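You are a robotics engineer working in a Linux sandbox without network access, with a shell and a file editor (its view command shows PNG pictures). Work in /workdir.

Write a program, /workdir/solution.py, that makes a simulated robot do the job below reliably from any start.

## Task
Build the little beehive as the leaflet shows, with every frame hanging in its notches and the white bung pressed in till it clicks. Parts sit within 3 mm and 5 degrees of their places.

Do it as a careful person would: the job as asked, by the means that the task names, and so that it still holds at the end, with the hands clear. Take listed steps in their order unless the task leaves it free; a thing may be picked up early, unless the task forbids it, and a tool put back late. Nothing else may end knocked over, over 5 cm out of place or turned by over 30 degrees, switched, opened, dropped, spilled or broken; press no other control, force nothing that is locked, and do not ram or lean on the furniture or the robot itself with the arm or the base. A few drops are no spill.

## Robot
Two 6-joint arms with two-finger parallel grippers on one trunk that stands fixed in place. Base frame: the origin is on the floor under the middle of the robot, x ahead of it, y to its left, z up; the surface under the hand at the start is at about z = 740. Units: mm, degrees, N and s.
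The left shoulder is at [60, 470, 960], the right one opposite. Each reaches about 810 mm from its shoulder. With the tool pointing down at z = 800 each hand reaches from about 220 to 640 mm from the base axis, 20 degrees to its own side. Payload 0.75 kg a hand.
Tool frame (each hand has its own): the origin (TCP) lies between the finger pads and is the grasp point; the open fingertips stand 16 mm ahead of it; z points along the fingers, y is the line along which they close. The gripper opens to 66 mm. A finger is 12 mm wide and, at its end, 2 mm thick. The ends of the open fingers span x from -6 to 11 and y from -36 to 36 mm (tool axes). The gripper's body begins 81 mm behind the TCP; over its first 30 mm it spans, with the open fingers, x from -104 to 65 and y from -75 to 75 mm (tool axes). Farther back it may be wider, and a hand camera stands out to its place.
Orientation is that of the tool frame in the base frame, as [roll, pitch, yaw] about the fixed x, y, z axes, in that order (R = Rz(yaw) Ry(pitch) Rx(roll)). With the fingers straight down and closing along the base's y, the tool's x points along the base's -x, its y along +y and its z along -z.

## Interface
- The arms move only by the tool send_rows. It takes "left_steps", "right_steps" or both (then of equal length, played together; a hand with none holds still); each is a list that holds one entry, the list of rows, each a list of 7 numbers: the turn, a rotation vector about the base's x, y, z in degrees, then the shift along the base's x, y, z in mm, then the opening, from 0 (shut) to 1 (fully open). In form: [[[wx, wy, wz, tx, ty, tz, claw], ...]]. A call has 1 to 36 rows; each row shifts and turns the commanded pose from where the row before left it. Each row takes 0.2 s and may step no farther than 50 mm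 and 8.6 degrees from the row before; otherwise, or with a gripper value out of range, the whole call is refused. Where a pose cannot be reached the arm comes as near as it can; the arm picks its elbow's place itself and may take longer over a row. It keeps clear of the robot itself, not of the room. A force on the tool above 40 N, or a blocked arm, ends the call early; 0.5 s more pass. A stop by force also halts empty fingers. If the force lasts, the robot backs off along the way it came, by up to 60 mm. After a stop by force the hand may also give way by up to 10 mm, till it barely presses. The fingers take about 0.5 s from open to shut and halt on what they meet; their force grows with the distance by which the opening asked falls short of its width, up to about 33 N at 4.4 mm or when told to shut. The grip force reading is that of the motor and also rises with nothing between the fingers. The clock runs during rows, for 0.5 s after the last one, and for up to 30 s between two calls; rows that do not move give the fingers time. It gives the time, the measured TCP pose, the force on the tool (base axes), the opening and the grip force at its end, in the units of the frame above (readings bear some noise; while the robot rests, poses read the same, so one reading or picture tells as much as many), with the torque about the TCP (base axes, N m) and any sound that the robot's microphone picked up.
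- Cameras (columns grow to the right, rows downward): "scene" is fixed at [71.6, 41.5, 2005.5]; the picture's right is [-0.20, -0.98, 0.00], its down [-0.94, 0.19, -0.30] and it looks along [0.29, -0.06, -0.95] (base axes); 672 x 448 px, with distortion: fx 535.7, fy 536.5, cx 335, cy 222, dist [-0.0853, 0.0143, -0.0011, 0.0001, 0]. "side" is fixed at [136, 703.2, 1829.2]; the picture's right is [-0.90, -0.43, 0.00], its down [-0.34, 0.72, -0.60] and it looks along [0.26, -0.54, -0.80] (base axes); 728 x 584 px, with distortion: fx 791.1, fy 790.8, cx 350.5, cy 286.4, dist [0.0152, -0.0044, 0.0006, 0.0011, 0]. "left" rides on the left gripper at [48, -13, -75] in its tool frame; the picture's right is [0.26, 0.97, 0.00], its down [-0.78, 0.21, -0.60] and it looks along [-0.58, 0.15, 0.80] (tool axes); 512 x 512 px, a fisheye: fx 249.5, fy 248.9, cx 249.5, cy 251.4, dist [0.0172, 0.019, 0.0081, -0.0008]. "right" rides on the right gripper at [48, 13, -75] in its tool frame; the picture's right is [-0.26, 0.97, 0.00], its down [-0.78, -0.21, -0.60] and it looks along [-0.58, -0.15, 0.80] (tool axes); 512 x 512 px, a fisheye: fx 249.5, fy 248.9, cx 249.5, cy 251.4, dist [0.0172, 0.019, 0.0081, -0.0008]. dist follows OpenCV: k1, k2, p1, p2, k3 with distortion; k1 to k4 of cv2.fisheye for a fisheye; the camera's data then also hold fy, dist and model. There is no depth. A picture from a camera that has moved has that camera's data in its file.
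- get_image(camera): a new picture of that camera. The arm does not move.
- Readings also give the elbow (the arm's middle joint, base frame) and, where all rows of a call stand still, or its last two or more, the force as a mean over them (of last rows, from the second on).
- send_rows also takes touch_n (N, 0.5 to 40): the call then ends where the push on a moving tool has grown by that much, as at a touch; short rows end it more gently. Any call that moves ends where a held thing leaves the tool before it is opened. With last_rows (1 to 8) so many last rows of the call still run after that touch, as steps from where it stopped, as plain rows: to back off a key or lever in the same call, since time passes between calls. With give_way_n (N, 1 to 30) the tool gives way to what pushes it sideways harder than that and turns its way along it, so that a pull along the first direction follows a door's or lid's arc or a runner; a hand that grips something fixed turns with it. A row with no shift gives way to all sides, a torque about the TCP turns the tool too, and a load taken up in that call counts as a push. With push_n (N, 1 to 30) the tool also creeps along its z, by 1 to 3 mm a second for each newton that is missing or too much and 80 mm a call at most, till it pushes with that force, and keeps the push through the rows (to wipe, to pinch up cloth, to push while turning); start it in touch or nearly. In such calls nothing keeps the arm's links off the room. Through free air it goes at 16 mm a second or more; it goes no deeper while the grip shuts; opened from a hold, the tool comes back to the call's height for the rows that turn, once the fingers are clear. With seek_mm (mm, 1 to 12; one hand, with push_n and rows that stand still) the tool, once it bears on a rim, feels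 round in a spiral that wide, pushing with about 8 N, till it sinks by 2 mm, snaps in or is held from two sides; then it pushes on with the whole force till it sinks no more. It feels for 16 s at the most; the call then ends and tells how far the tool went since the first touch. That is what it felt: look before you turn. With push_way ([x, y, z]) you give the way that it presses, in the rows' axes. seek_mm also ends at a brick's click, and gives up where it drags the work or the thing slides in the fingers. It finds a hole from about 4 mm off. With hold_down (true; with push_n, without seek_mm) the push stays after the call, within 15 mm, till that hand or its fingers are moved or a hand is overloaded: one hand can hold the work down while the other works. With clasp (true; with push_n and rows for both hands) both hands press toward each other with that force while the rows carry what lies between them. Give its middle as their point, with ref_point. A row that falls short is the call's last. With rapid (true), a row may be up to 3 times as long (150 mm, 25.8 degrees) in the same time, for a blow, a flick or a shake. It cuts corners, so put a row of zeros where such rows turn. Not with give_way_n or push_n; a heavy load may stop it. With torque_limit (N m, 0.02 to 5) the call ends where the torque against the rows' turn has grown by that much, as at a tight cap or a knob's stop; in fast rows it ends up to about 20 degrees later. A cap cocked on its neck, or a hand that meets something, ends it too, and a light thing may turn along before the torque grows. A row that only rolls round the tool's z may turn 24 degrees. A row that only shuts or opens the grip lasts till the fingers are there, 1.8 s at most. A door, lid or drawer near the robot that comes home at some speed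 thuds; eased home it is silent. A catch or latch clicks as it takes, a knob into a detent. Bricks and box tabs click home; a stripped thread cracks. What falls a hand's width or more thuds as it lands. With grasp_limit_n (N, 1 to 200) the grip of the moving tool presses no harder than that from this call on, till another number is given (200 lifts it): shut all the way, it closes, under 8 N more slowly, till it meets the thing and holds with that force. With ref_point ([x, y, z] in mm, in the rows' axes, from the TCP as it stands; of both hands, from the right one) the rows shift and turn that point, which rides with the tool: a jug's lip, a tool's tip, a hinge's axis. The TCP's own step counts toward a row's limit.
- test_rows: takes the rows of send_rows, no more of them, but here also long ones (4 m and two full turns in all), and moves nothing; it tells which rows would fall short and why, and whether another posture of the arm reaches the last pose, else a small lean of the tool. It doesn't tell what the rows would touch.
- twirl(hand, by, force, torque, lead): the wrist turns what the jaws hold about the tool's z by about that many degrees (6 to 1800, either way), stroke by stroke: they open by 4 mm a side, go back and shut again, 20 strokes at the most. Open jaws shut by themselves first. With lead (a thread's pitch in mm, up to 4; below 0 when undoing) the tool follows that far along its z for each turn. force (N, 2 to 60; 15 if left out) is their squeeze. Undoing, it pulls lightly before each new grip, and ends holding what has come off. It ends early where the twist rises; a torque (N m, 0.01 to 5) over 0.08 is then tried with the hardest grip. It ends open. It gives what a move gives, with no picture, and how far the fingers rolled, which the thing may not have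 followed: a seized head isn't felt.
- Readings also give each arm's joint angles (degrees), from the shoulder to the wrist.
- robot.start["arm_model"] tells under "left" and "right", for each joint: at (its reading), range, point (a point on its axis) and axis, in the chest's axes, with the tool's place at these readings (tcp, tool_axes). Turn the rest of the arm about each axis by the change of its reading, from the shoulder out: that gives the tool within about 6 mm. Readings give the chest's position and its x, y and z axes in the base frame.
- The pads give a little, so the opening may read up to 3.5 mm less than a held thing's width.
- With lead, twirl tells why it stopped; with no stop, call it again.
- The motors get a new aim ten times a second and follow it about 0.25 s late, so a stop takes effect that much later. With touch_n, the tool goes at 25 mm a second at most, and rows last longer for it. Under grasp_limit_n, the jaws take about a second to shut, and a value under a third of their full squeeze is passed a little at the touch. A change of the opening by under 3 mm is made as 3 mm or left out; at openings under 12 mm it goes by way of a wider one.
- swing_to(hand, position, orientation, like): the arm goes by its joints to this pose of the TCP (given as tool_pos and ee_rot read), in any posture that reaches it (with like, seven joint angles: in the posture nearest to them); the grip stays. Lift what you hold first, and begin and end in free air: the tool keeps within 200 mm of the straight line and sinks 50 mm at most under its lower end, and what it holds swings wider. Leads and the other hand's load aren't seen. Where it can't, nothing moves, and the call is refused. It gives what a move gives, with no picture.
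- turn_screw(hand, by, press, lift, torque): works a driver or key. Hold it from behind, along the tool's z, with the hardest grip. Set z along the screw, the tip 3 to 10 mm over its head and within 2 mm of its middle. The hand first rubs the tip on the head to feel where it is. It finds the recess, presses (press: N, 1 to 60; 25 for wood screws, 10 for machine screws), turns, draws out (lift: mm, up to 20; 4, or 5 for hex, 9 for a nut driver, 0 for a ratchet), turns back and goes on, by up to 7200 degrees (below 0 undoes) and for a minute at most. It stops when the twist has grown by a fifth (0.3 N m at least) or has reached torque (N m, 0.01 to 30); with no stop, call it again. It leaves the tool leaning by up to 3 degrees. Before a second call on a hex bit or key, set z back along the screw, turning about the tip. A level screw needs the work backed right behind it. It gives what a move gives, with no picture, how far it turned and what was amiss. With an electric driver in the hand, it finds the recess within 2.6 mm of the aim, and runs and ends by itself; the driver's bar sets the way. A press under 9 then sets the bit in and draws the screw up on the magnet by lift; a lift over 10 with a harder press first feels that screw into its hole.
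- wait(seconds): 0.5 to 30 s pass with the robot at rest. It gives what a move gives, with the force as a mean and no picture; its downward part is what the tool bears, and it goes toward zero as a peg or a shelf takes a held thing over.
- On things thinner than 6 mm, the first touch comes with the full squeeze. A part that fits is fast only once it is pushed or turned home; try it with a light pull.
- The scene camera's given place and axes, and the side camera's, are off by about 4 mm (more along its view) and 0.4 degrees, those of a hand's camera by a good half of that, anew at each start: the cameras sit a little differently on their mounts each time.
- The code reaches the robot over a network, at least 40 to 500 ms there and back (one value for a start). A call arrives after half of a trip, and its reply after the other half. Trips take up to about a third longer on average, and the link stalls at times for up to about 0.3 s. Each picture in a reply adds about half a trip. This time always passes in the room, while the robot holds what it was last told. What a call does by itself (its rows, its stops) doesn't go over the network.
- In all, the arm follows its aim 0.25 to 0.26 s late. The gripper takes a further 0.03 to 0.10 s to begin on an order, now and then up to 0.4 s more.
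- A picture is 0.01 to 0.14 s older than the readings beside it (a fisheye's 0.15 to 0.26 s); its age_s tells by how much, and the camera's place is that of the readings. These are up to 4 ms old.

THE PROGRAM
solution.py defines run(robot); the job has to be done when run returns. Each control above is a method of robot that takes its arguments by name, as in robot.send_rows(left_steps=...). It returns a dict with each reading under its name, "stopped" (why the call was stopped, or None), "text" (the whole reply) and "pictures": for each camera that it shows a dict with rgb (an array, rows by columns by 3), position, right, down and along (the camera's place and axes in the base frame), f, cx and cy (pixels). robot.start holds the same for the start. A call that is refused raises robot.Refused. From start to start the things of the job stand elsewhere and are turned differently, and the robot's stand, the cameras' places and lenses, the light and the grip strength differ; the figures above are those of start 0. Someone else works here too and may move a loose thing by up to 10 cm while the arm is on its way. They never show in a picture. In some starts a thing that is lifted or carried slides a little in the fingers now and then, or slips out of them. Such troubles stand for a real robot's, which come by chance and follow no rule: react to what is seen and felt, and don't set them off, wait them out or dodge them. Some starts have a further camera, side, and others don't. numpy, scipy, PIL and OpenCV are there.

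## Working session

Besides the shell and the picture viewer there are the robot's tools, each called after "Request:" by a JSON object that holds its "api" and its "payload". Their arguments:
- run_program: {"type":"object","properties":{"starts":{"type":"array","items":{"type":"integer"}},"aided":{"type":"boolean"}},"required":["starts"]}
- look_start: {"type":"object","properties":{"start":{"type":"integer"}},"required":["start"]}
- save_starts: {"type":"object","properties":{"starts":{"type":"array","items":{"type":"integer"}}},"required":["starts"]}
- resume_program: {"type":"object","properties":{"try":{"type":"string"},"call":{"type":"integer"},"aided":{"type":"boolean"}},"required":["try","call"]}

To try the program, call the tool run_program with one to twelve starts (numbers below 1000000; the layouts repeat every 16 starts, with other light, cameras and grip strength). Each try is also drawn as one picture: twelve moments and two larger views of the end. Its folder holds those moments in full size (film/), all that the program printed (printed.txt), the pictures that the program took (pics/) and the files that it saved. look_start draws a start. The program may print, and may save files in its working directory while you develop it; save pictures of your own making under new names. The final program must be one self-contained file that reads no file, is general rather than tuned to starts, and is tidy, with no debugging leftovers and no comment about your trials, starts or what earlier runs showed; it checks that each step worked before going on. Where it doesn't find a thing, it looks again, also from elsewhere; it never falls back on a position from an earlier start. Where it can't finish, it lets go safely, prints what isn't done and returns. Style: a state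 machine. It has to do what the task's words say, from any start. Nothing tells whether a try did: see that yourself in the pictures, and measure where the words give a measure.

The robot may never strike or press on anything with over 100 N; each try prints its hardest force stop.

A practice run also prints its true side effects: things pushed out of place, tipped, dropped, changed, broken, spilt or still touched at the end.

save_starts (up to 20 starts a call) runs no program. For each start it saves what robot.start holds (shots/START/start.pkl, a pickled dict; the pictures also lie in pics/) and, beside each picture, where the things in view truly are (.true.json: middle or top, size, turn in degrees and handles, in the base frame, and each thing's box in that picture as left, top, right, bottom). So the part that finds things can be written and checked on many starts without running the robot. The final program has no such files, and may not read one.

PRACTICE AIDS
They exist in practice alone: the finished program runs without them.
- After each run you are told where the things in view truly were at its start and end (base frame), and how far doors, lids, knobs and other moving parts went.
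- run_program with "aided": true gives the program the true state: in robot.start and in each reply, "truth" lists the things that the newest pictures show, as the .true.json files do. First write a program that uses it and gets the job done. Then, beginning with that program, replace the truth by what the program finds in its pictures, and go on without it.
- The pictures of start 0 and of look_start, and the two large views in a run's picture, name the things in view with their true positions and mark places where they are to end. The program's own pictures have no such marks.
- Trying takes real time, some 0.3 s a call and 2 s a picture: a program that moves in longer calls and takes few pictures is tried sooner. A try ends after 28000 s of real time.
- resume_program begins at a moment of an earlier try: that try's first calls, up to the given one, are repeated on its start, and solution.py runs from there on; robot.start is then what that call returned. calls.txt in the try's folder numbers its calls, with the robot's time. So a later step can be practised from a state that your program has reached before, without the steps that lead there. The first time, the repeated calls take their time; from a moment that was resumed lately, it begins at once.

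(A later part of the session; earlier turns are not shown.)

```bash
cd /workdir/src && cat j_hands.py k_job.py
```

```text
# ---------------------------------------------------------------------------------------------------- handling

IN_HAND = np.array([0.8, 0.02, 0.8, 0.04, 1.6, 0.04])     # a held thing slides along the pads and swivels on them
RATTLE = (0.4, 0.4, 0, 0, 0, 0.2)
LET_GO = np.array([1, 1, 2, 1, 1, 1])
SLID = np.array([3, 3, 0, 0, 0, 3.5])


def misfit(part, goal):
    """How far, at most, a part's corners lie beside and above where they would be at the goal."""
    rim = part.shape.corners * (1, 1, 0) * (part.kind != 'bung')
    miss = apply(part.pose, rim) - apply(goal, rim)
    return norm(miss[:, :2], axis=1).max(), miss[:, 2].max()


class Hands(Bench):
    """Taking, sliding, steering and letting go of things."""

    def widest_gap(self, grip, T, gaps, obstacles):
        return max(gaps, key=lambda gap: min(grip.room(T, obstacles, gap), 3) + gap / 20)

    def reach_for(self, arm, body, grip, lean=0):
        """Puts the open fingers round a thing."""
        def goal(height):
            return arm.within_reach(at(z=height) @ body.pose @ turned(x=lean) @ grip.tool)

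        tips = inverse(grip.tool) @ pose(apply(grip.tool, FINGERTIP))
        if body is self.hive or apart(self.other(arm).tool.pose, goal(0))[0] < 330:
            self.park(self.other(arm))
        self.post(arm, goal(HOVER))
        self.confirm(arm, body)
        if not lean:
            arm.opening = min(grip.width + self.widest_gap(grip, body.pose, (8, 12, 18, 24), self.obstacles()), FULL_OPENING)
        for height in (38, 0):
            arm.guide(tips, goal(height) @ tips)
        self.confirm(arm, body, search=False)
        if apart(arm.tool.pose @ tips, goal(0) @ tips)[0] > 1.2:
            arm.guide(tips, goal(0) @ tips)
        if apart(arm.tool.pose @ tips, goal(0) @ tips)[0] > (7 if body.root.kind == 'rack' else 4.5):
            raise Setback(f'the fingers did not get round the {body.kind}')

    def shut_on(self, arm, body, grip):
        arm.relax()
        arm.open_to(0)
        if not max(grip.width - 4.5, 0.5) < arm.width < grip.width + 3:
            raise Setback(f'the fingers missed the {body.kind}')

    def let_go(self, arm):
        """Opens as far as there is room, and rises clear."""
        arm.relax()
        here = Grip(arm.tool.pose, arm.width + 1, 0)
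        arm.open_to(here.width + self.widest_gap(here, np.eye(4), (4, 7, 10, 16), self.obstacles()))
        arm.load = None
        arm.rise(45)

    def slide(self, body, grips, path, shut):
        """Slides a thing over the table along as much of a path as one grip allows."""
        others, options = self.obstacles(body), []
        for arm, grip in itertools.product(self.arms, grips):
            costs = effort(arm.posture(path @ grip.tool))
            count = np.r_[costs, np.inf].argmax()
            if count > 1:
                options.append((grip.cost + costs[:count].max() + self.failures[arm, grip], count, arm, grip))
        best = np.inf, 0, None, None
        for cost, count, arm, grip in sorted(options, key=lambda option: option[0]):
            if cost < best[0] and min(grip.room(body.pose, self.obstacles(), 10),
                                      grip.room(at(z=HOVER) @ body.pose, others, FULL_OPENING) - 5) > 0.8:
                count = next((i for i in range(count) if grip.room(path[i], others, 16) < 6), count)
                cost += (count < len(path)) * 3 * len(path) / max(count - 1, 1e-9)
                best = min(best, (cost, count, arm, grip), key=lambda option: option[0])
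        _, count, arm, grip = best
        if count < 2:
            raise Setback(f'no hand can slide the {body.kind}')
        self.failures[arm, grip] += 1
        self.reach_for(arm, body, grip)
        if shut:
            self.shut_on(arm, body, grip)
        else:
            arm.open_to(grip.width + 5)
        pivot, lag = at(*(grip.tool @ PAD)[:2, 3]), np.eye(4)
        doubt = Doubt(body, SLID, [turned(z=angle) for angle in (-7, 7, -14, 14)], pivot)
        stretches, urge = np.array_split(path[1:count], (count + 3) // 5), np.zeros(6)
        for stretch in stretches + [path[count - 1:count]] * 2:
            postures = arm.line(*(stretch @ lag @ grip.tool), spacing=12)
            body.hand_to(arm.tool)
            try:
                arm.follow(postures, urge)
            finally:
                body.put(None, flat(body.pose, TABLE_Z), 2 * ON_TABLE)
                body.loosen(SLID, pivot)
            self.look([arm], doubt)
            twist = yaw_of(inverse(body.pose) @ arm.tool.pose @ inverse(grip.tool))
            lag, urge = pivot @ turned(z=twist) @ inverse(pivot), 0.9 * (urge + postures[-1] - arm.joints.reading)
            distance, angle = apart(body.pose, path[count - 1])
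            dev_slide(self, arm, body, grip, stretch[-1])  # DEV
            if distance < 6 and angle < 3:
                self.failures[arm, grip] -= 1
                break
            prised_open = shut and arm.width > grip.width + 3
            if abs(twist) > 20 or prised_open or norm(arm.force) > 28 or self.agreement(body) < GOOD_MATCH - 0.1:
                break
        self.let_go(arm)
        body.loosen(SLID, pivot)
        for part in self.group(body):
            part.loosen(RATTLE)
        arm.open_to(FULL_OPENING)
        self.look([arm], doubt)
        if not self.sees(body):
            self.doubtful.append(body)

    def post_watcher(self, arm, spot, tools, side, nearest):
        """Brings the free hand to where its camera sees a spot, clear of the working hand's poses, if it can."""
        watcher = self.other(arm)
        try:
            self.post(watcher, self.view_of(watcher, spot, self.hive, tools, side, nearest))
            return [watcher, arm]
        except Setback:
            if not watcher.command_known:
                raise
            self.park(watcher)
            return [arm]

    def watch(self, eyes, part, slip=1):
        """Looks where a held part is now. False if the pictures should show it and don't."""
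        pad, down = inverse(part.local) @ PAD, -part.parent.pose[2, :3] * (1, 0, 1)
        guesses = [np.eye(4), pose(8 * down), pose(16 * down)] + [turned(y=angle) for angle in (-13, 13, -26, 26)]
        part.loosen(slip * IN_HAND, pad)
        self.look(eyes, Doubt(self.hive, 4 * ON_TABLE), Doubt(part, 4 * IN_HAND, guesses, pad))
        return part.match > POOR_MATCH or part.shown < 25

    def steer(self, eyes, goal, station):
        """Brings a held part to a pose (a function of the belief) by sight. False if it snags on the way."""
        arm = eyes[-1]
        part, grasp, high = arm.load, arm.load.local, 0
        for _ in range(4):
            arm.guide(part.local, goal(), station.free, insist=high > 2, within=0.6 * station.within)
            self.hive.loosen((0.3 if station.free else 0.6) * ON_TABLE)
            if not self.watch(eyes, part, 0.5 if station.free else 1):
                return False
            aside, high = misfit(part, goal())
            dev_steer(self, arm, goal())  # DEV
            if aside < station.within and high < 2:
                return True
            if high > 3 and misfit(part, arm.tool.pose @ grasp)[1] > 2.5:
                return False
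        return aside < station.within + 1 and high < 3


# ---------------------------------------------------------------------------------------------------- the job

class Job(Hands):
    """The state machine. Each state is a method that returns the next one."""
    PATIENCE = 12

    def __init__(self, robot):
        super().__init__(robot)
        self.fitted, self.failures, self.setbacks = {}, collections.Counter(), 0
        self.resume, self.carries = self.survey, 0
        self.routes = self.part = self.way = self.seat = self.base = self.home = self.eyes = None

    def run(self):
        state = self.survey
        while state:
            dev_state(self, state)  # DEV
            try:
                state = state()
            except (Setback, self.robot.Refused) as trouble:
                print('Setback:', trouble)
                dev_trouble(self, trouble)  # DEV
                self.setbacks += self.PATIENCE // 2 if isinstance(trouble, Lost) else 1
                state = self.recover if self.setbacks < 2 * self.PATIENCE else None
        missing = [seat.kind for seat in LEAFLET if seat not in self.fitted]
        print('Not fitted: ' + ', '.join(missing) if missing else 'The hive is built.')

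    # ------------------------------------------------------------------------------------------------ deciding

    def survey(self):
        """Finds everything from above."""
        for arm in self.arms:
            if not arm.camera.checked:
                picture = Picture(self.robot.start['pictures'][arm.side], arm.camera)
                arm.camera.checked = Sighting(picture, [arm.tool]).match_fingers(self.rng)
            arm.swing(arm.parked)
        for name in self.fixed_cameras:
            picture = self.picture(name)
            if name == 'scene':
                self.table = table_outline(picture)
            self.find(picture, [root for root in self.roots() if not root.found])
        return self.calibrate

    def calibrate(self):
        """Learns from near views how far the arms are from their readings, and confirms each thing."""
        unsure = [root for root in self.roots() if root.kind != 'leaflet']
        for arm in self.arms:
            marks, views = [root for root in self.roots() if root.found and root.kind not in ('leaflet', 'bung')], 0
            for mark in sorted(marks, key=lambda root: (root is not self.hive) * apart(root.pose, arm.shoulder.pose)[0]):
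                if views < 2:
                    self.inspect(arm, mark)
                    views += arm.calibrated
                    unsure = [root for root in unsure if not views or root.shown < 60 or self.agreement(root) < 0.65]
            if not arm.calibrated:
                raise Lost(f"the {arm.side} hand's camera doesn't recognise the kit")
        for root in sorted(unsure, key=lambda root: (not root.found, root.pose[1, 3])):
            if root.shown < 60 or self.agreement(root) < 0.65:
                self.locate(root)
        return self.choose

    def review(self):
        """Finds again whatever is no longer where it was."""
        while self.doubtful:
            self.locate(self.doubtful[-1])
            self.doubtful.pop()
        picture = self.picture('scene')
        for root in self.roots():
            root.loosen(0.5 * ON_TABLE)
        self.match(picture)
        dev_match(self, picture)  # DEV
        gone = [root for root in self.roots() if root.shown and self.agreement(root) < 0.3 and root.kind != 'leaflet']
        if gone:
            self.find(picture, gone, 130)

    def steps_ahead(self):
        """The open seats in the leaflet's order, each with the handiest part that is left for it."""
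        steps, taken = [], []
        for seat in LEAFLET[len(self.fitted):]:
            parts = [body for body in self.bodies if body.kind == seat.kind and body not in (*self.fitted.values(), *taken)]
            taken.append(min(parts, key=lambda part: (part.root is not self.hive, part.local[1, 3], -part.local[0, 3])
                             if part.kind == 'side wall' else (part.root is not self.hive, -part.local[0, 3])))
            steps.append(Step(self.arms, seat, taken[-1], self.obstacles(self.hive, *taken), self.failures))
        return steps

    def table_map(self, *without):
        return TableMap(placed(self.besides(*without)), self.table)

    def choose(self):
        """Plans where the hive must stand for each part, and picks what to do first."""
        self.resume = self.choose
        if len(self.fitted) == len(LEAFLET) or self.setbacks >= self.PATIENCE:
            return self.finish
        self.review()
        steps, stand = self.steps_ahead(), stand_of(self.hive.pose)
        self.part = steps[0].part
        if steps[0].too_far:
            return self.draw_near
        total, self.routes = HiveRoutes(self.table_map(self.hive), stand).plan(steps)
        small = [root for root in self.roots() if root.kind in ('feeder', 'bung')]
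        if small and total > 6:
            cheaper, routes = HiveRoutes(self.table_map(self.hive, *small), stand).plan(steps)
            if cheaper + 5 < total:
                self.routes = routes
                for self.part in small:
                    if len(routes[0]) > 1 and TableMap(placed([self.part]), WHOLE_AREA).room(routes[0], HiveRoutes.HALF).min() < 6:
                        return self.set_aside
        dev_plan(self, total, steps)  # DEV
        if len(self.routes[0]) > 1:
            return self.slide_hive
        self.part, self.seat, self.base, self.way = steps[0].part, steps[0].seat, self.hive, steps[0].best(self.hive.pose)[1]
        if self.way is None:
            raise Lost(f'no hand can bring the {self.part.kind} to its place')
        return self.take

    # ------------------------------------------------------------------------------------------------ making room

    def slide_hive(self):
        self.setbacks += 0.5
        route = self.routes[0]
        route[1:-1] = (route[:-2] + 2 * route[1:-1] + route[2:]) / 4
        self.slide(self.hive, grips_of('floor'), np.array([hive_at(stand) for stand in route]), shut=True)
        return self.choose

    def draw_near(self):
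        """Hooks a part that is too far away to be lifted, and draws it toward the arm."""
        part = self.part
        if part.parent:
            raise Lost(f'no hand reaches the {part.kind}')
        self.setbacks += 0.5
        toward = unit((self.nearest_arm(part.pose[:3, 3]).shoulder.pose - part.pose)[:2, 3])
        path = np.array([at(*distance * toward) @ part.pose for distance in range(0, 111, 10)])
        room = self.table_map(part).room(np.c_[path[:, :2, 3], np.full(len(path), yaw_of(part.pose))], part.shape.bounds[1, :2])
        self.slide(part, hooks_of(part.kind), path[:max(np.r_[room < min(room[0], 8), True].argmax(), 3)], shut=False)
        return self.choose

    def set_aside(self):
        """Picks a handy spot, off all the hive's routes, for a small part that is in their way."""
        part, obstacles = self.part, self.obstacles(self.part)
        swept = [(self.hive.shape, hive_at(stand)) for stand in np.vstack(self.routes)]
        spots = np.array(list(itertools.product(range(230, 760, 15), range(-600, 500, 15), range(0, 360, 30))), float)
        room = TableMap(placed(self.besides(part)) + swept, self.table).room(spots, part.shape.bounds[1, :2])
        roomiest = np.argsort(self.rng.random(len(room)) * 5 - np.minimum(room, 45))[:1500]
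        places, room = np.array([at(x, y, TABLE_Z, yaw) for x, y, yaw in spots[roomiest]]), room[roomiest]
        options = []
        for arm in self.arms:
            efforts = {grip: effort(arm.posture(places @ grip.tool)) for grip in grips_of(part.kind)}
            unhandy = 2 * np.minimum(list(efforts.values()), 2).mean(0) + (30 / np.clip(room, 1, 60)) ** 2
            for grip, (cost, _) in picks_of(arm, part, obstacles).items():
                costs = grip.cost + cost + self.failures[arm, grip] + efforts[grip] + unhandy
                options += [Way(arm, grip, 0, places[i], 0, costs[i]) for i in np.argsort(costs)[:30] if costs[i] < 30]
        for self.way in sorted(options, key=lambda way: way.cost):
            if self.way.grip.room(self.way.place, obstacles, 16) > 5:
                self.seat, self.base = Seat(part.kind, self.way.place, [0], [in_air(20, 3)]), None
                return self.take
        raise Lost(f'there is no room to set the {part.kind} aside')

    # ------------------------------------------------------------------------------------------------ fitting a part

    def take(self):
        arm, grip, part = self.way.arm, self.way.grip, self.part
        self.failures[arm, grip] += 1
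        self.reach_for(arm, part, grip, self.way.lean)
        self.shut_on(arm, part, grip)
        if part.parent is not self.hive:
            self.home = part.parent, flat(part.local, part.local[2, 3])
        part.root.loosen(ON_TABLE)
        skew = inverse(arm.tool.pose @ PAD) @ part.pose @ turned(x=self.way.lean) @ grip.tool @ PAD
        squared = pose(skew[:3, 3] * (1, 0, 1), turn_of(skew) * (0, 1, 0))
        part.put(arm.tool, PAD @ squared @ inverse(grip.tool @ PAD), (0.05,) * 6)
        part.loosen((0, 0.3, 0, 0.5, 0, 0.5), grip.tool @ PAD)
        arm.load, arm.clicks, self.resume, self.carries = part, 0, self.carry, 0
        self.watch([arm], part, 2)
        arm.guide(part.local, part.pose @ at(z=22))
        return self.carry

    def holds(self):
        return self.way.arm.width > max(self.way.grip.width - 5, 0.5)

    def is_push_fit(self):
        return self.part.kind == 'bung' and self.base is self.hive

    def base_pose(self):
        """The pose of what the seat belongs to, shifted by the play of the parts that guide into it."""
        guides = [(part.local @ inverse(seat.poses[0]), seat) for seat, part in self.fitted.items() if seat.kind == self.seat.guide]
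        if not guides:
            return self.base.pose if self.base else np.eye(4)
        spots = np.array([self.seat.poses[0][:3, 3] + (0, seat.poses[0][1, 3], 0) for _, seat in guides])
        shifts = np.array([apply(T, spot) for (T, _), spot in zip(guides, spots)]) - spots
        yaw = -np.degrees(shifts[:, 0] @ spots[:, 1] / (spots[:, 1] @ spots[:, 1] + 1e-9))
        return self.base.pose @ at(*(spots + shifts).mean(0)[:2], 0, yaw) @ at(*-spots.mean(0)[:2])

    def stations(self):
        """The way down for the part as it now lies in the hand, as far as the gripper has room."""
        arm, part, seat = self.way.arm, self.part, self.seat
        grip, base = Grip(inverse(part.local), self.way.grip.width, 0), self.base_pose()
        slides = np.linspace(self.way.slide, max(seat.slide, self.way.slide), 5)
        slide = next((z for z in slides if grip.room(base @ at(z=z) @ self.way.place, self.obstacles(part), 4) > 0), slides[-1])
        if self.is_push_fit():
            slide = 4.5
        return min((seat.stations(self.way.place, slide, side) for side in (1, -1)),
                   key=lambda stations: max(strain(arm.posture(base @ T @ grip.tool)) for _, T in stations))

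    def carry(self):
        """Brings the part over its place, and the other hand's camera beside it."""
        arm, part = self.way.arm, self.part
        if not self.holds():
            raise Setback(f'the {part.kind} has slipped out')
        self.carries += 1
        if self.carries > 2 and self.base is self.hive:
            return self.put_back
        self.watch([arm], part, 2)
        tools = [self.base_pose() @ T @ inverse(part.local) for _, T in self.stations()]
        self.travel(arm, arm.within_reach(at(z=10) @ tools[0]))
        height, nearest = WATCHING.get(part.kind, (POST_TOP, 150)) if self.base is self.hive else (50, 180)
        spot = np.r_[(self.base_pose() @ self.way.place)[:2, 3], TABLE_Z + height]
        self.eyes = self.post_watcher(arm, spot, tools, -self.hive.pose[:3, 0] if part.kind == 'gate' else None, nearest)
        arm.tool.loosen(2 * arm.WOBBLE)
        self.hive.loosen(ON_TABLE)
        self.watch(self.eyes, part, 3)
        return self.insert

    def insert(self):
        """Lowers the part from station to station; where it snags, it is lifted and lowered anew."""
        for attempt in range(4):
            nudge = at(*self.rng.uniform(-0.8, 0.8, 2) * (attempt + self.carries > 2))
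            if all(self.steer(self.eyes, lambda: self.base_pose() @ nudge @ T, station) for station, T in self.stations()):
                if self.is_push_fit():
                    self.way.arm.push(self.part.local, self.base_pose() @ self.way.place)
                return self.release
        raise Setback(f'the {self.part.kind} does not go in')

    def put_back(self):
        """Heads for where the part came from, so that it can be taken anew."""
        self.base, place = self.home
        depth = self.base.shape.bounds[1, 2] - apply(place, self.part.shape.bounds[0])[2] if self.base else 0
        self.seat = Seat(self.part.kind, place, [0], [in_air(depth + 16, 2), in_air(depth + 5, 0.8)])
        self.way = self.way._replace(place=place, slide=1)
        return self.carry

    def release(self):
        self.way.arm.load, self.resume = None, self.check
        self.part.hand_to(self.base)
        place = inverse(self.base.pose) @ self.base_pose() @ self.way.place if self.base else self.way.place
        try:
            self.let_go(self.way.arm)
        finally:
            self.part.put(self.base, place, LET_GO if self.base else 2 * ON_TABLE)
        return self.check

    def press(self):
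        """Presses on the bung with the shut fingertips."""
        arm, bung = self.way.arm, self.part
        self.setbacks += 1
        self.post(arm, arm.within_reach(at(z=HOVER) @ self.hive.pose @ self.way.place @ self.way.grip.tool))
        self.look([arm])
        top = pose(apply(bung.pose, (0, 0, bung.shape.bounds[1, 2])))
        tips = inverse(arm.tool.pose) @ pose(apply(arm.tool.pose, FINGERTIP + (4, 0, 0)))
        arm.open_to(0)
        arm.guide(tips, at(z=12) @ top)
        arm.guide(tips, at(z=3) @ top)
        arm.push(tips, at(z=-2) @ top)
        arm.relax()
        arm.rise(45)
        bung.loosen((1, 1, 3, 2, 2, 0))
        return self.check

    def check(self):
        """Looks whether the part sits in its place now that the hand has left it."""
        part = self.part
        stuck = Doubt(part, 2.5 * LET_GO, [at(z=z) for z in (8, 18, 28, 38)]) if self.base else Doubt(part, 6 * ON_TABLE)
        self.hive.loosen(ON_TABLE)
        self.way.arm.open_to(FULL_OPENING)
        self.look(self.eyes, Doubt(self.hive, 4 * ON_TABLE), stuck)
        best = part.match
        for eye in self.arms:
            if best < GOOD_MATCH:
                self.inspect(eye, part, -part.pose[:2, 1] if part.kind == 'gate' else None, [stuck])
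                best = max(best, part.match)
        if best < (POOR_MATCH + GOOD_MATCH) / 2:
            return self.seek
        distance, angle = apart(part.local, self.way.place)
        dev_check(self, part)  # DEV
        if self.is_push_fit() and not self.way.arm.clicks and distance < 8 and self.setbacks < 4:
            return self.press
        self.resume = self.choose
        if self.base is self.hive:
            if distance > 2.6 or angle > 4:
                raise Setback(f'the {part.kind} sits {distance:.1f} mm and {angle:.1f} degrees off')
            self.fitted[self.seat], self.setbacks = part, 0
            self.failures.clear()
        return self.choose

    # ------------------------------------------------------------------------------------------------ setbacks and end

    def recover(self):
        """Gets the hands into free air, and goes on from there."""
        for arm in self.arms:
            if arm.load:
                arm.open_to(0)
                if not self.holds():
                    arm.load.hand_to(None)
                    arm.load, self.resume = None, self.follow_fall
            if arm.load:
                arm.rise(max(TABLE_Z + 160 - apply(arm.load.pose, arm.load.shape.corners)[:, 2].min(), 5))
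            elif not self.is_parked(arm):
                self.let_go(arm)
            if not arm.command_known:
                arm.swing(arm.joints.reading)
        return self.resume if self.setbacks < self.PATIENCE else self.finish

    def follow_fall(self):
        """A part that left the hand right over its stand or its seat has likely fallen into it."""
        for base, place in ((self.base, self.way.place), self.home):
            if base and norm((base.pose @ place - self.part.pose)[:2, 3]) < 20:
                self.part.put(base, place, LET_GO)
                self.base, self.way, self.eyes, self.resume = base, self.way._replace(place=place), [self.way.arm], self.check
                return self.check
        return self.seek

    def seek(self):
        """Searches the table for a part that has got away."""
        self.resume = self.seek
        self.part.put(None, flat(self.part.pose, TABLE_Z), 5 * ON_TABLE)
        self.locate(self.part)
        return self.choose

    def finish(self):
        """Sets down whatever is still held, and takes the hands clear."""
        for arm in self.arms:
            if arm.load:
                points = np.vstack([apply(arm.load.pose, skin(arm.load.kind)), apply(arm.tool.pose, hand_skin(round(arm.width)))])
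                arm.rise(next(z for z in itertools.count(0, -2) if clearance(points + (0, 0, z), self.obstacles(arm.tool)) < 2))
                arm.load.hand_to(None)
                self.let_go(arm)
        for arm in self.arms:
            self.park(arm)
        return None


def run(robot):
    Job(robot).run()
```

```bash
cd /workdir/src && cat h_plan.py i_bench.py
```

```text
# ---------------------------------------------------------------------------------------------------- planning

HIVE_MIDDLE = at(x=-20)


def outline(shape, T):
    return cv2.convexHull(np.float32(apply(T, shape.corners)[:, :2]))[:, 0]


class TableMap:
    """How far each spot lies from some (shape, pose) pairs, and from just beyond the table's edge."""
    CELL = 2.0

    def __init__(self, obstacles, table):
        free = np.zeros(np.int32(np.ptp(WORK_AREA, axis=0) / self.CELL)[::-1], np.uint8)
        cv2.fillConvexPoly(free, self.cells(table), 1)
        free = cv2.dilate(free, np.ones((11, 11)))
        for shape, T in obstacles:
            cv2.fillConvexPoly(free, self.cells(outline(shape, T)), 0)
        self.distance = (ndimage.distance_transform_edt(free) - ndimage.distance_transform_edt(1 - free)) * self.CELL

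    def cells(self, spots):
        return np.int32(np.rint((np.clip(spots, WORK_AREA[0], WORK_AREA[1] - self.CELL) - WORK_AREA[0]) / self.CELL))

    def room(self, stands, half):
        """The clearance of a rectangle with these half sizes at each stand (x, y, yaw)."""
        grid = np.array(list(itertools.product(*(np.linspace(-h, h, int(h / 8) + 2) for h in half))))
        grid = grid[(abs(grid) == half).any(1) | (np.arange(len(grid)) % 3 == 0)]
        cos, sin = np.cos(np.radians(stands[:, 2])), np.sin(np.radians(stands[:, 2]))
        least = np.inf
        for x, y in grid:
            i, j = self.cells(stands[:, :2] + np.c_[cos * x - sin * y, sin * x + cos * y]).T
            least = np.minimum(least, self.distance[j, i])
        return least


class HiveRoutes:
    """All stands (x, y, yaw) of the hive's middle on a grid, and the cost of sliding it between them."""
    AXES = (np.arange(310, 721, 10.0), np.arange(-330, 201, 10.0), np.arange(-180, 180, 7.5))
    HALF = (139, 74)
    SHIFT_COST = 1.5

    def __init__(self, table, start):
        axes = [axis + value - axis[abs(axis - value).argmin()] for axis, value in zip(self.AXES, start)]
        stands = np.stack(np.meshgrid(*axes, indexing='ij'), -1)
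        room = table.room(stands.reshape(-1, 3), self.HALF).reshape(stands.shape[:3])
        free = room >= min(5, table.room(start[None], self.HALF)[0] - 1)
        self.stands, self.toll = stands[free], 1 + np.maximum(0, 16 - room[free]) ** 2 / 30
        self.here = norm(self.stands - start, axis=1).argmin()
        number = np.pad(np.where(free, np.cumsum(free).reshape(free.shape) - 1, -1), ((1, 1), (1, 1), (0, 0)),
                        constant_values=-1)
        joins = []
        for step in list(itertools.product((-1, 0, 1), repeat=3))[:13]:
            other = np.roll(number, step, (0, 1, 2))
            a, b = number[(number >= 0) & (other >= 0)], other[(number >= 0) & (other >= 0)]
            joins.append((norm(np.multiply(step, (0.04, 0.04, 0.1))) * (self.toll[a] + self.toll[b]) / 2, a, b))
        cost, a, b = map(np.concatenate, zip(*joins))
        count = len(self.stands)
        self.graph = sparse.csr_matrix((np.r_[cost, cost], (np.r_[a, b], np.r_[b, a])), (count, count + 1))

    def cheapest(self, costs):
        """The least total of steps that have these costs by stand, and the route that leads to each step."""
        ahead, count, choices = 0, len(self.stands), []
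        for number, cost in reversed(list(enumerate(costs))):
            staying = ahead + np.minimum(cost, OUT_OF_REACH) + 0.01
            graph = sparse.vstack([self.graph * (1 + 0.04 * number), sparse.csr_matrix(np.r_[staying, 0])])
            moving, toward = csgraph.dijkstra(graph, indices=count, return_predecessors=True)
            ahead = np.minimum(staying, moving[:count] + self.SHIFT_COST)
            choices.insert(0, (ahead < staying, toward))
        path, routes = [self.here], []
        for moves, toward in choices:
            path = path[-1:]
            while moves[path[0]] and toward[path[-1]] != count:
                path.append(toward[path[-1]])
            routes.append(np.c_[self.stands[path, :2], np.unwrap(self.stands[path, 2], period=360)])
        return ahead[self.here], routes

    def plan(self, steps):
        """The cheapest routes, leaving out stands at which the hand would meet something."""
        costs = [step.cost(self.stands) for step in steps]
        for _ in range(12):
            total, routes = self.cheapest(costs)
            extras = [min(step.best(hive_at(route[-1]))[0], OUT_OF_REACH) - cost[self.near(route[-1]).argmin()]
                      for step, route, cost in zip(steps, routes, costs)]
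            if max(extras) < 2:
                break
            for extra, route, cost in zip(extras, routes, costs):
                cost += (extra >= 2) * extra * (self.near(route[-1]) < 25)
        return total + sum(extra for extra in extras if extra >= 2), routes

    def near(self, stand):
        return np.hypot(norm(self.stands[:, :2] - stand[:2], axis=1), 2 * wrap(self.stands[:, 2] - stand[2]))


def stand_of(T):
    return np.r_[(T @ HIVE_MIDDLE)[:2, 3], yaw_of(T)]


def hive_at(stand):
    return at(*stand[:2], TABLE_Z, stand[2]) @ inverse(HIVE_MIDDLE)


OUT_OF_REACH = 50.0
Way = collections.namedtuple('Way', 'arm grip lean place slide cost')


class Reach:
    """What the best of some ways into a seat costs an arm, by the hive's distance and turn from its shoulder."""
    DISTANCES, TURNS = np.arange(380, 860, 10), np.arange(-180, 181, 5)
    HIVES = np.array([hive_at((d, 0, t)) for d, t in itertools.product(DISTANCES, TURNS)])

    def __init__(self, arm, seat, ways):
        self.arm, self.ways = arm, ways
        self.tools = np.array([[at(z=z) @ way.place @ way.grip.tool for z in (way.slide, seat.above)] for way in ways])
        best = np.full(len(self.HIVES), OUT_OF_REACH)
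        for way, tools in zip(ways, np.round(at(z=-SHOULDER[arm.side][2]) @ self.tools, 6) + 0):
            best = np.minimum(best, way.cost + self.efforts(tools.tobytes()))
        self.table = best.reshape(len(self.DISTANCES), -1)

    @staticmethod
    @functools.lru_cache(None)
    def efforts(tools):
        return np.float16(effort(joints_for(Reach.HIVES @ np.frombuffer(tools).reshape(2, 1, 4, 4))).max(0))

    def cost(self, stands, margin=6):
        x, y = (stands[:, :2] - self.arm.shoulder.pose[:2, 3]).T
        turn = wrap(stands[:, 2] - np.degrees(np.arctan2(y, x)))
        cells = [(np.hypot(x, y) + margin - self.DISTANCES[0]) / 10, (turn - self.TURNS[0]) / 5]
        return ndimage.map_coordinates(self.table, cells, order=1, cval=OUT_OF_REACH)

    def priced(self, hive):
        return [(way.cost + cost, way) for way, cost in zip(self.ways, effort(self.arm.posture(hive @ self.tools)).max(1))]


class Step:
    """A part, its seat, and the ways in which the arms can take it there past some obstacles."""

    def __init__(self, arms, seat, part, obstacles, failures):
        self.seat, self.part, self.obstacles = seat, part, obstacles
        picks = [picks_of(arm, part, obstacles) for arm in arms]
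        self.too_far = not any(grip in pick for pick in picks for grip, *_ in ways_into(seat))
        if self.too_far:        # it will be drawn nearer first
            nearest = min(arms, key=lambda arm: apart(arm.shoulder.pose, part.pose)[0])
            picks = [dict.fromkeys(grips_of(part.kind) if arm is nearest else [], (0, 0)) for arm in arms]
        ways = [[Way(arm, grip, pick[grip][1], place, slide, cost + pick[grip][0] + failures[arm, grip])
                 for grip, place, slide, cost in ways_into(seat) if grip in pick] for arm, pick in zip(arms, picks)]
        self.reaches = [Reach(arm, seat, own) for arm, own in zip(arms, ways) if own]

    def cost(self, stands):
        return np.min([reach.cost(stands) for reach in self.reaches], 0)

    def best(self, hive):
        """The cheapest way that is free with the hive at this pose, and its cost."""
        built = [(shape, hive @ T) for shape, T in self.seat.hive]
        for cost, way in sorted((priced for reach in self.reaches for priced in reach.priced(hive)), key=lambda p: p[0]):
            if (cost < np.inf and way.grip.room(hive @ at(z=way.slide) @ way.place, self.obstacles, 8) > 5
                    and (self.too_far or self.part.root.kind == 'floor' or way.grip.room(self.part.pose, built, 24) > 5
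                         and way.grip.room(at(z=HOVER) @ self.part.pose, built, FULL_OPENING) > 5)):
                return cost, way
        return np.inf, None


# ---------------------------------------------------------------------------------------------------- the workbench

# Things that stand on the table, the plainest to see first, with the parts that they hold at the outset.
STANDS = {
    'leaflet': [], 'roof': [],
    'rack': [('side wall', at(0, 0, 8)), ('side wall', at(0, 52, 8)), ('end wall', at(68, -52, 8)),
             ('entrance wall', at(-68, -52, 8))],
    'cradle': [('frame', at(x, 0, 110.3)) for x in (44, 0, -44, -88)] + [('excluder', at(88, 0, 110.3))],
    'crown board': [], 'feeder': [], 'floor': [], 'block': [('gate', at(-27.5, 0, 4))], 'bung': [],
}
ON_TABLE = np.array([1, 1, 0.03, 0.02, 0.02, 0.7])
IN_STAND = np.array([0.7, 0.7, 0.3, 1.0, 0.5, 0.4])
ARM_DRIFT = (0.3, 0.3, 0.4, 0.7, 0.7, 0.7)

# A frame may have moved by about this spread, round and along these axes, from where it was or from some guesses.
Doubt = collections.namedtuple('Doubt', 'frame spread guesses axes', defaults=((), np.eye(4)))


def rest_pose(kind):
    return at(z=TABLE_Z + 2) @ turned(y=-60) if kind == 'leaflet' else at(z=TABLE_Z)


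class Bench:
    """The robot, what it believes about the table, and its ways of looking and of getting about."""

    def __init__(self, robot):
        self.robot, self.belief, self.rng = robot, Belief(), np.random.default_rng(0)
        trunk = Frame(self.belief, None, np.eye(4), (11, 7, 1, 0.01, 0.01, 0.3))
        self.arms = [Arm(robot, trunk, side) for side in SHOULDER]
        self.fixed_cameras = [name for name in ('scene', 'side') if name in robot.start['pictures']]
        self.cameras = {arm.side: arm.camera for arm in self.arms}
        for name in self.fixed_cameras:
            given = Picture.given_pose(robot.start['pictures'][name])
            self.cameras[name] = Camera(self.belief, None, given, (4, 4, 7, 0.35, 0.35, 0.35))
        self.bodies = []
        for kind, parts in STANDS.items():
            stand = Body(self.belief, kind)
            self.bodies += [stand] + [Body(self.belief, part, stand, T, IN_STAND) for part, T in parts]
        self.hive = self.body('floor')
        self.table = table_outline(Picture(robot.start['pictures']['scene'], self.cameras['scene']))
        self.doubtful, self.hole_votes = [], 0

    def body(self, kind):
        return next(body for body in self.bodies if body.kind == kind)

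    def other(self, arm):
        return self.arms[arm is self.arms[0]]

    def nearest_arm(self, spot):
        return min(self.arms, key=lambda arm: norm(arm.shoulder.pose[:3, 3] - spot))

    def roots(self):
        return [body for body in self.bodies if body.parent is None]

    def group(self, root):
        return [body for body in self.bodies if body.rides_on(root)]

    def besides(self, *roots):
        return [body for body in self.bodies if body.found and not any(map(body.rides_on, roots))]

    def obstacles(self, *roots):
        return placed(self.besides(*roots)) + [(shape_of(kind), np.eye(4)) for kind in ('table', 'trunk')]

    # ------------------------------------------------------------------------------------------------ looking

    def picture(self, name):
        shot = self.robot.get_image(camera=name)['pictures'][name]
        for arm in self.arms:
            if arm.side == name:
                arm.read(Picture.given_pose(shot) @ inverse(CAMERA_MOUNT[name]))
        dev_snap(self, 'm')  # DEV
        return self.mask_hands(Picture(shot, self.cameras[name]))

    def mask_hands(self, picture):
        for arm in self.arms:
            if arm.camera is picture.camera:
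                picture.reveal_beside(apply(inverse(arm.camera.pose), self.other(arm).spine()), 90)
                for side, cuts in itertools.product((-1, 1), zip(FINGER_CUTS[1:], FINGER_CUTS[2:])):
                    corners = [(x, side * (arm.width / 2 + y), z) for z, *spans in cuts for x in spans[:2] for y in spans[2:]]
                    picture.hide(apply(inverse(arm.camera.local), corners))
        return picture

    def match(self, *pictures):
        """Matches pictures one after the other; each body keeps its tally over all of them."""
        bodies, standing, tallies = self.besides(), self.besides(*(arm.tool for arm in self.arms)), []
        for picture in pictures:
            Sighting(picture, bodies).match_bodies(self.rng)
            self.orient_crown(picture)
            picture.camera.shown, picture.camera.match = shown(standing), agreement(standing)
            tallies.append([(body.shown, body.match) for body in bodies])
        for body, (counts, matches) in zip(bodies, np.transpose(tallies, (1, 2, 0))):
            body.shown, body.match = counts.sum(), counts @ matches / max(counts.sum(), 1)

    def orient_crown(self, picture):
        """The crown board's ends look alike but for the hole, so each picture votes on where that is."""
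        crown, eye = self.body('crown board'), inverse(picture.camera.pose)
        if crown.parent or crown.match < GOOD_MATCH:
            return
        patch = np.array(list(itertools.product(np.arange(-14, 15, 2) + HOLE_X, range(-14, 15, 2), [5.8])))
        points = apply(eye @ crown.pose, np.vstack([patch, patch * (-1, 1, 1)]))
        if picture.shows(points).all() and (cast(unit(points), placed(self.besides(crown), eye))[0] > norm(points, axis=1)).all():
            logs = cv2.remap(picture.logs, np.float32(picture.project(points).reshape(2, -1, 2)), None, cv2.INTER_LINEAR)
            with_hole, without = norm(tones(logs).std(1) * (1, 3, 3), axis=1)
            self.hole_votes += np.log(with_hole / without) * picture.focal[0] / norm(points[0])
            if self.hole_votes < 0:
                crown.put(None, crown.local @ turned(z=180), 4 * ON_TABLE)
            self.hole_votes = 0.8 * abs(self.hole_votes)

    def look(self, eyes, *doubts):
        """Matches new pictures of some hands' cameras. Where they don't agree, the doubts are tried one by one."""
        pictures = [self.picture(arm.side) for arm in eyes]
        for arm, picture in zip(eyes, pictures):
            if not arm.camera.checked and arm.width > FULL_OPENING - 0.5:
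                arm.camera.checked = Sighting(picture, [arm.tool]).match_fingers(self.rng)
        before = self.belief.save()
        self.match(*pictures)
        tests = [(doubt, self.group(doubt.frame)) for doubt in doubts]
        drifts = [(Doubt(arm.joints, ARM_DRIFT, [np.eye(4)] * 3), [arm.camera]) for arm in eyes if arm.camera.match < GOOD_MATCH]
        for doubt, judged in sorted(drifts + tests, key=lambda test: test[0].frame.parent is not None):
            before = self.rematch(pictures, before, doubt, judged)
        for arm in eyes:
            arm.calibrated |= arm.camera.match > GOOD_MATCH and arm.camera.shown > 150
            if not arm.calibrated:
                self.belief.restore(before)
        dev_match(self, *pictures)  # DEV
        return pictures[-1]

    def rematch(self, pictures, before, doubt, judged):
        """Matches pictures anew from each guess till the judged things agree. Gives the belief that led to the best."""
        best = agreement(judged), before, self.belief.save()
        for number, guess in enumerate([np.eye(4), *doubt.guesses]):
            if best[0] > GOOD_MATCH + 0.15 * (number == 0) or shown(judged) < 20:
                break
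            self.belief.restore(before)
            doubt.frame.local = doubt.frame.local @ doubt.axes @ guess @ inverse(doubt.axes)
            doubt.frame.loosen(doubt.spread, doubt.axes)
            start = self.belief.save()
            self.match(*(pictures if number % 2 else pictures[::-1]))
            if agreement(judged) - (1 + 2 * bool(number)) / max(shown(judged), 1) > max(best[0] + 0.06, GOOD_MATCH - 0.05):
                best = agreement(judged), start, self.belief.save()
            self.belief.restore(best[2])
        return best[1]

    def agreement(self, root):
        return agreement(self.group(root))

    def sees(self, root):
        return any(agreement(bodies) > GOOD_MATCH + 2 / max(shown(bodies), 1) for bodies in ([root], self.group(root)))

    def find(self, picture, roots, within=np.inf):
        """Searches a picture for things that stand on the table, and gives those that it found."""
        finder, found = Finder(picture, self.table, self.rng), []
        finder.leave_out(self.besides(*roots))
        for root in roots:
            rest, group, saved, trials = rest_pose(root.kind), self.group(root), self.belief.save(), []
            turn = 30 if root.kind == 'leaflet' else 180        # a leaflet faces its reader
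            results = finder.find(placed(group, rest @ inverse(root.pose)), root.pose[:2, 3], within, turn)
            results = dev_find(root, results)  # DEV
            for score, shift in results:
                root.put(None, shift @ rest, 4 * ON_TABLE)
                root.loosen(np.r_[np.ptp(root.shape.bounds, axis=0)[:2] / 25, 0, 0, 0, 0])
                Sighting(picture, group).match_bodies(self.rng)
                trials.append((score + 3 * self.agreement(root), root.local))
                self.belief.restore(saved)
            worth, place = max(trials, key=lambda trial: trial[0], default=(0, None))
            if worth > 1.8:
                root.put(None, place, 4 * ON_TABLE)
                finder.leave_out(group)
                found.append(root)
                for body in group:
                    body.found = True
        self.match(picture)
        dev_match(self, picture)  # DEV
        return found

    def locate(self, root):
        """Looks for a thing from ever more places, till a hand's camera has confirmed it."""
        def confirmed(side=None):
            picture = self.inspect(self.nearest_arm(root.pose[:3, 3]), root, side)
            return self.sees(root) or self.find(picture, [root], 150) and self.sees(root)

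        if root.found and confirmed():
            return
        for name in self.fixed_cameras:
            for arm in self.arms:
                self.park(arm)
            if self.find(self.picture(name), [root]) and (confirmed(unit(self.rng.normal(size=2))) or confirmed()):
                return
        for y, x in itertools.product((0, 250, -250, -500), (380, 600)):
            arm = self.nearest_arm((x, y, TABLE_Z))
            self.post(arm, self.view_of(arm, np.array([x, y, TABLE_Z + 100]), root))
            if self.find(self.look([arm]), [root]) and confirmed():
                return
        raise Lost(f'the {root.kind} is nowhere to be seen')

    def confirm(self, arm, body, search=True):
        """Makes sure, from where the hand is, that a thing is still in its place."""
        before, root = body.pose, body.root
        doubts = [Doubt(root, 5 * ON_TABLE)]
        root.loosen(2 * ON_TABLE)
        if body is not root:
            body.loosen(0.5 * IN_STAND)
            doubts.append(Doubt(body, 4 * IN_STAND, [turned(x=-7.5), turned(x=7.5), at(-12), at(12)]))
        picture = self.look([arm], *doubts)
        if search and not (self.sees(root) or self.sees(body)):
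            self.find(picture, [root], 150)
        if max(self.agreement(root), body.match) < (GOOD_MATCH - 0.05 if search else POOR_MATCH):
            self.doubtful.append(root)
            raise Setback(f'the {body.kind} is not where it was')
        distance, angle = apart(before, body.pose)
        if distance > 12 or angle > 6 and body.kind != 'bung':
            raise Setback(f'the {body.kind} has moved')

    def view_of(self, arm, spot, root, keep_from=(), side=None, nearest=150):
        """A tool pose from which the arm's camera sees a spot on a thing, if it can from a side (a level direction)."""
        toward = spot[:2] - arm.shoulder.pose[:2, 3]
        bearing = np.degrees(np.arctan2(toward[1], toward[0]))
        views = []
        for swing, tilt, distance in itertools.product(range(-75, 76, 15), (15, 30, 42, 54), range(nearest, 450, 30)):
            T = at(yaw=bearing + swing) @ turned(y=180 - tilt)
            T[:3, 3] = spot - apply(T, CAMERA_MOUNT[arm.side][:3, 3] + distance * unit(np.array([-0.2, 0, 1])))
            askew = 0 if side is None else 1 + unit(T[:2, 2]) @ side[:2]
            views.append((distance / 100 + abs(tilt - 45) / 40 + askew + 0.5 * effort(arm.posture(T)), T))
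        hands = [(shape_of('hand'), T) for T in (self.other(arm).tool.pose, *keep_from)]
        things, screens = self.obstacles(arm.tool), placed(self.besides(root, *(each.tool for each in self.arms)))
        sights, best = spot + np.array(list(itertools.product((-30, 0, 30), (-30, 0, 30), [0]))), (np.inf, None)
        for cost, T in sorted(views, key=lambda view: view[0]):
            if cost >= best[0]:
                break
            points, eye = apply(T, hand_skin(FULL_OPENING)), apply(T, CAMERA_MOUNT[arm.side][:3, 3])
            depth = cast(unit(sights - eye), [(shape, pose(-eye) @ S) for shape, S in screens])[0]
            cost += 4 * np.mean(depth < norm(sights - eye, axis=1))
            if cost < best[0] and clearance(points, things, 40) >= 40 and clearance(points, hands, 55) >= 55:
                best = cost, T
        if best[1] is None:
            raise Setback(f'the {arm.side} hand finds no place to look from')
        return best[1]

    # ------------------------------------------------------------------------------------------------ getting about

    def route(self, arm, goal, margin=22):
        """Postures that lift the hand and its load, cross over everything and come down on the goal; else None."""
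        start, points = arm.tool.pose, hand_skin(round(max(arm.opening, arm.width)))
        if arm.load:
            points = np.vstack([points, apply(arm.load.local, skin(arm.load.kind, 20))])
        other = self.other(arm).tool
        things, hand = placed(self.besides(arm.tool, other)), [(shape_of('hand'), other.pose)] + placed(self.group(other))
        berth = clearance(apply(start, points), hand, margin + 18) - 5
        inward = unit((arm.shoulder.pose - start)[:2, 3])
        for retreat, height in itertools.product((0, 90), (30, 135, 150, 165, 205, 250)):
            A, B = (arm.within_reach(at(z=max(0, TABLE_Z + height - apply(T, points)[:, 2].min())) @ T) for T in (start, goal))
            back = at(*retreat * inward) @ A
            for crossing in arm.crossings(back, B):
                up, down = arm.line(A, spacing=35), arm.line(goal, start=B, spacing=30)
                path = np.vstack([up, arm.line(back, start=A, spacing=35)[:-1], crossing[1:], down])
                path[:, 4] = np.minimum(path[:, 4], max(122, arm.joints.reading[4], path[-1, 4]))     # the load may tip
                if strain(path).max() < max(1.15, strain(path[0]) + 0.1) and abs(np.diff(path, axis=0)).max() < 25:
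                    swept = np.array([apply(arm.pose_at(q), points) for q in path])
                    if (all(clearance(moment, things, margin) >= margin for moment in swept[len(up) - 1:-len(down)])
                            and all(clearance(moment, hand, berth) >= berth for moment in swept)):
                        return path
        return None

    def travel(self, arm, goal):
        other, path = self.other(arm), self.route(arm, goal)
        if path is None and not other.load and not self.is_parked(other):
            self.park(other)
        for margin in (22, 10):
            path = self.route(arm, goal, margin) if path is None else path
        if path is None:
            raise Setback(f'the {arm.side} hand finds no free way')
        arm.follow(path)

    def is_parked(self, arm):
        return abs(arm.joints.reading - arm.parked).max() < 6

    def park(self, arm):
        if not self.is_parked(arm):
            for margin in (22, 10):
                path = self.route(arm, arm.pose_at(arm.parked), margin)
                if path is not None:
                    return arm.follow(path)
            raise Setback(f'the {arm.side} hand finds no free way out')

    def post(self, arm, goal):
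        arm.opening = FULL_OPENING
        self.travel(arm, goal)

    def inspect(self, arm, body, side=None, doubts=()):
        corners = np.vstack([apply(part.pose, part.shape.corners) for part in self.group(body)])
        self.post(arm, self.view_of(arm, (corners.min(0) + corners.max(0)) / 2, body.root, side=side))
        return self.look([arm], *doubts)
```

```bash
cd /workdir/dev && ./lg 017_start69 784 860; cat cq.py; sed -n 795,830p ../runs/017_start69/calls.txt | cut -c1-200; ls ../runs/017_start69 | grep -v pkl
```

```text
784 CHECK bung [-.3 .9 .1 .1 .0 .0] T-B [-.5 .8 -.1] tilt 0
784 == choose bung
785 plan 0 [471.5 -25.7 -108.7]
785 == take roof right grip [-2.5 .0 57.2] tilt 40 lean 0 slide .0 cost .2
800 == carry roof
802 >> {'stopped': 'stopped in row 7 (right hand): the force on the tool passed its limit at 40 N (the readings are from after the stop); the commanded pose is now the measur
802 TROUBLE the right arm stopped: stopped in row 7 (right hand): the force on the tool passed its limit at 40 N (the readings are from after the stop); the commanded pose is
802 == recover roof
807 >> {'stopped': 'stopped in row 12 (right hand): the arm was blocked; the commanded pose is now the measured one', 'stopped in row 12 (right hand)': 'the arm was blocked; 
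807 TROUBLE the right arm stopped: stopped in row 12 (right hand): the arm was blocked; the commanded pose is now the measured one
807 == recover roof
812 >> {'stopped': 'stopped in row 13 (right hand): the arm was blocked; the commanded pose is now the measured one', 'stopped in row 13 (right hand)': 'the arm was blocked; 
812 TROUBLE the right arm stopped: stopped in row 13 (right hand): the arm was blocked; the commanded pose is now the measured one
812 == recover roof
817 >> {'stopped': 'stopped in row 12 (right hand): the arm was blocked; the commanded pose is now the measured one', 'stopped in row 12 (right hand)': 'the arm was blocked; 
817 TROUBLE the right arm stopped: stopped in row 12 (right hand): the arm was blocked; the commanded pose is now the measured one
817 == recover roof
822 >> {'stopped': 'stopped in row 11 (right hand): the arm was blocked; the commanded pose is now the measured one', 'stopped in row 11 (right hand)': 'the arm was blocked; 
822 TROUBLE the right arm stopped: stopped in row 11 (right hand): the arm was blocked; the commanded pose is now the measured one
822 == recover roof
828 == carry roof
833 == insert roof
837 z50 [.1 .8 1.2 -.1 -.3 .4] hand [.2 .7 -3.1] Fz -4.7 T-B [-.1 1.7 -1.2] tilt 1
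840 z50 [-.3 -.5 -.1 -.4 -.2 .1] hand [.2 .7 -3.1] Fz -3.3 T-B [.1 1.8 -.9] tilt 1
844 z36 [-.4 .1 -1.2 .1 .2 -.2] hand [.2 .5 -3.1] Fz -3.6 T-B [.2 2.2 -1.8] tilt 0
849 z5 [-.2 .2 -.3 .1 -.3 .3] hand [.1 .3 -3.6] Fz -4.1 T-B [.5 1.3 -1.7] tilt 0
852 z-0 [.2 -.0 1.5 .1 -.0 .1] hand [.2 .4 -3.4] Fz 2.5 T-B [-.2 1.7 -1.5] tilt 0
852 == release roof
855 == check roof
858 CHECK roof [.3 .2 .7 .6 -.1 .3] T-B [-.2 1.7 -.7] tilt 0
858 == choose roof
858 == finish roof
860 END cpu 142.72
"""cq.py run side tag n0 n1: commanded against read joints"""
from sn import *
d,side,tag,n0,n1=sys.argv[1:];n0=int(n0);J=job(d,n0,tag);arm=[a for a in J.arms if a.side==side][0];C=arm.command.copy();Q=lambda T:joints_for(inverse(pose(SHOULDER[side]))@T)
print('learnt',arm.learnt[:,1:3].ravel())
for n in range(n0+1,int(n1)+1):
    k,kw,r=call(d,n)
    if k=='get_image' or (k=='send_rows' and side+'_steps' not in kw): continue
    T=pose(r[side+'_tool_pos'],Rotation.from_euler('xyz',r[side+'_ee_rot'],degrees=True).as_rotvec(degrees=True));qs=[]
    if k=='swing_to': C=pose(kw['position'],Rotation.from_euler('xyz',kw['orientation'],degrees=True).as_rotvec(degrees=True));qs=[Q(C)]
    else:
        for row in kw[side+'_steps'][0]:
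            p=C[:3,3]+row[3:6];C=pose(turn=row[:3])@C;C[:3,3]=p;qs.append(Q(C))
    qs=np.array(qs);i=slice(0,7) if r['stopped'] else slice(-2,None)
    print(n,'t%.1f'%r['time'],len(qs),'cmd2',qs[i,1],'cmd3',qs[i,2],'q',Q(T)[1:5],'F',r[side+'_contact_force'],'STOP' if r['stopped'] else '')
    if r['stopped']: C=T;print('   ',r['text'][:0])
795 1682.7 s send_rows
796 1683.2 s get_image
797 1686.2 s send_rows
798 1688.8 s send_rows
799 1690.9 s send_rows
800 1693.1 s send_rows
801 1693.5 s get_image
802 1696.5 s send_rows
803 1697.7 s send_rows
804 1699.2 s send_rows
805 1702.3 s send_rows
806 1703.9 s send_rows
807 1707.2 s send_rows
808 1708.3 s send_rows
809 1709.9 s send_rows
810 1713.0 s send_rows
811 1714.6 s send_rows
812 1718.0 s send_rows
813 1719.2 s send_rows
814 1720.8 s send_rows
815 1723.7 s send_rows
816 1725.3 s send_rows
817 1728.6 s send_rows
818 1729.8 s send_rows
819 1731.4 s send_rows
820 1734.3 s send_rows
821 1735.9 s send_rows
822 1739.0 s send_rows
823 1740.3 s send_rows
824 1741.9 s send_rows
825 1744.8 s send_rows
826 1746.4 s send_rows
827 1751.3 s send_rows
828 1752.5 s swing_to
829 1752.9 s get_image
830 1759.7 s send_rows
calls.txt
film
film.png
log.txt
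pics
printed.txt
solution.py
```

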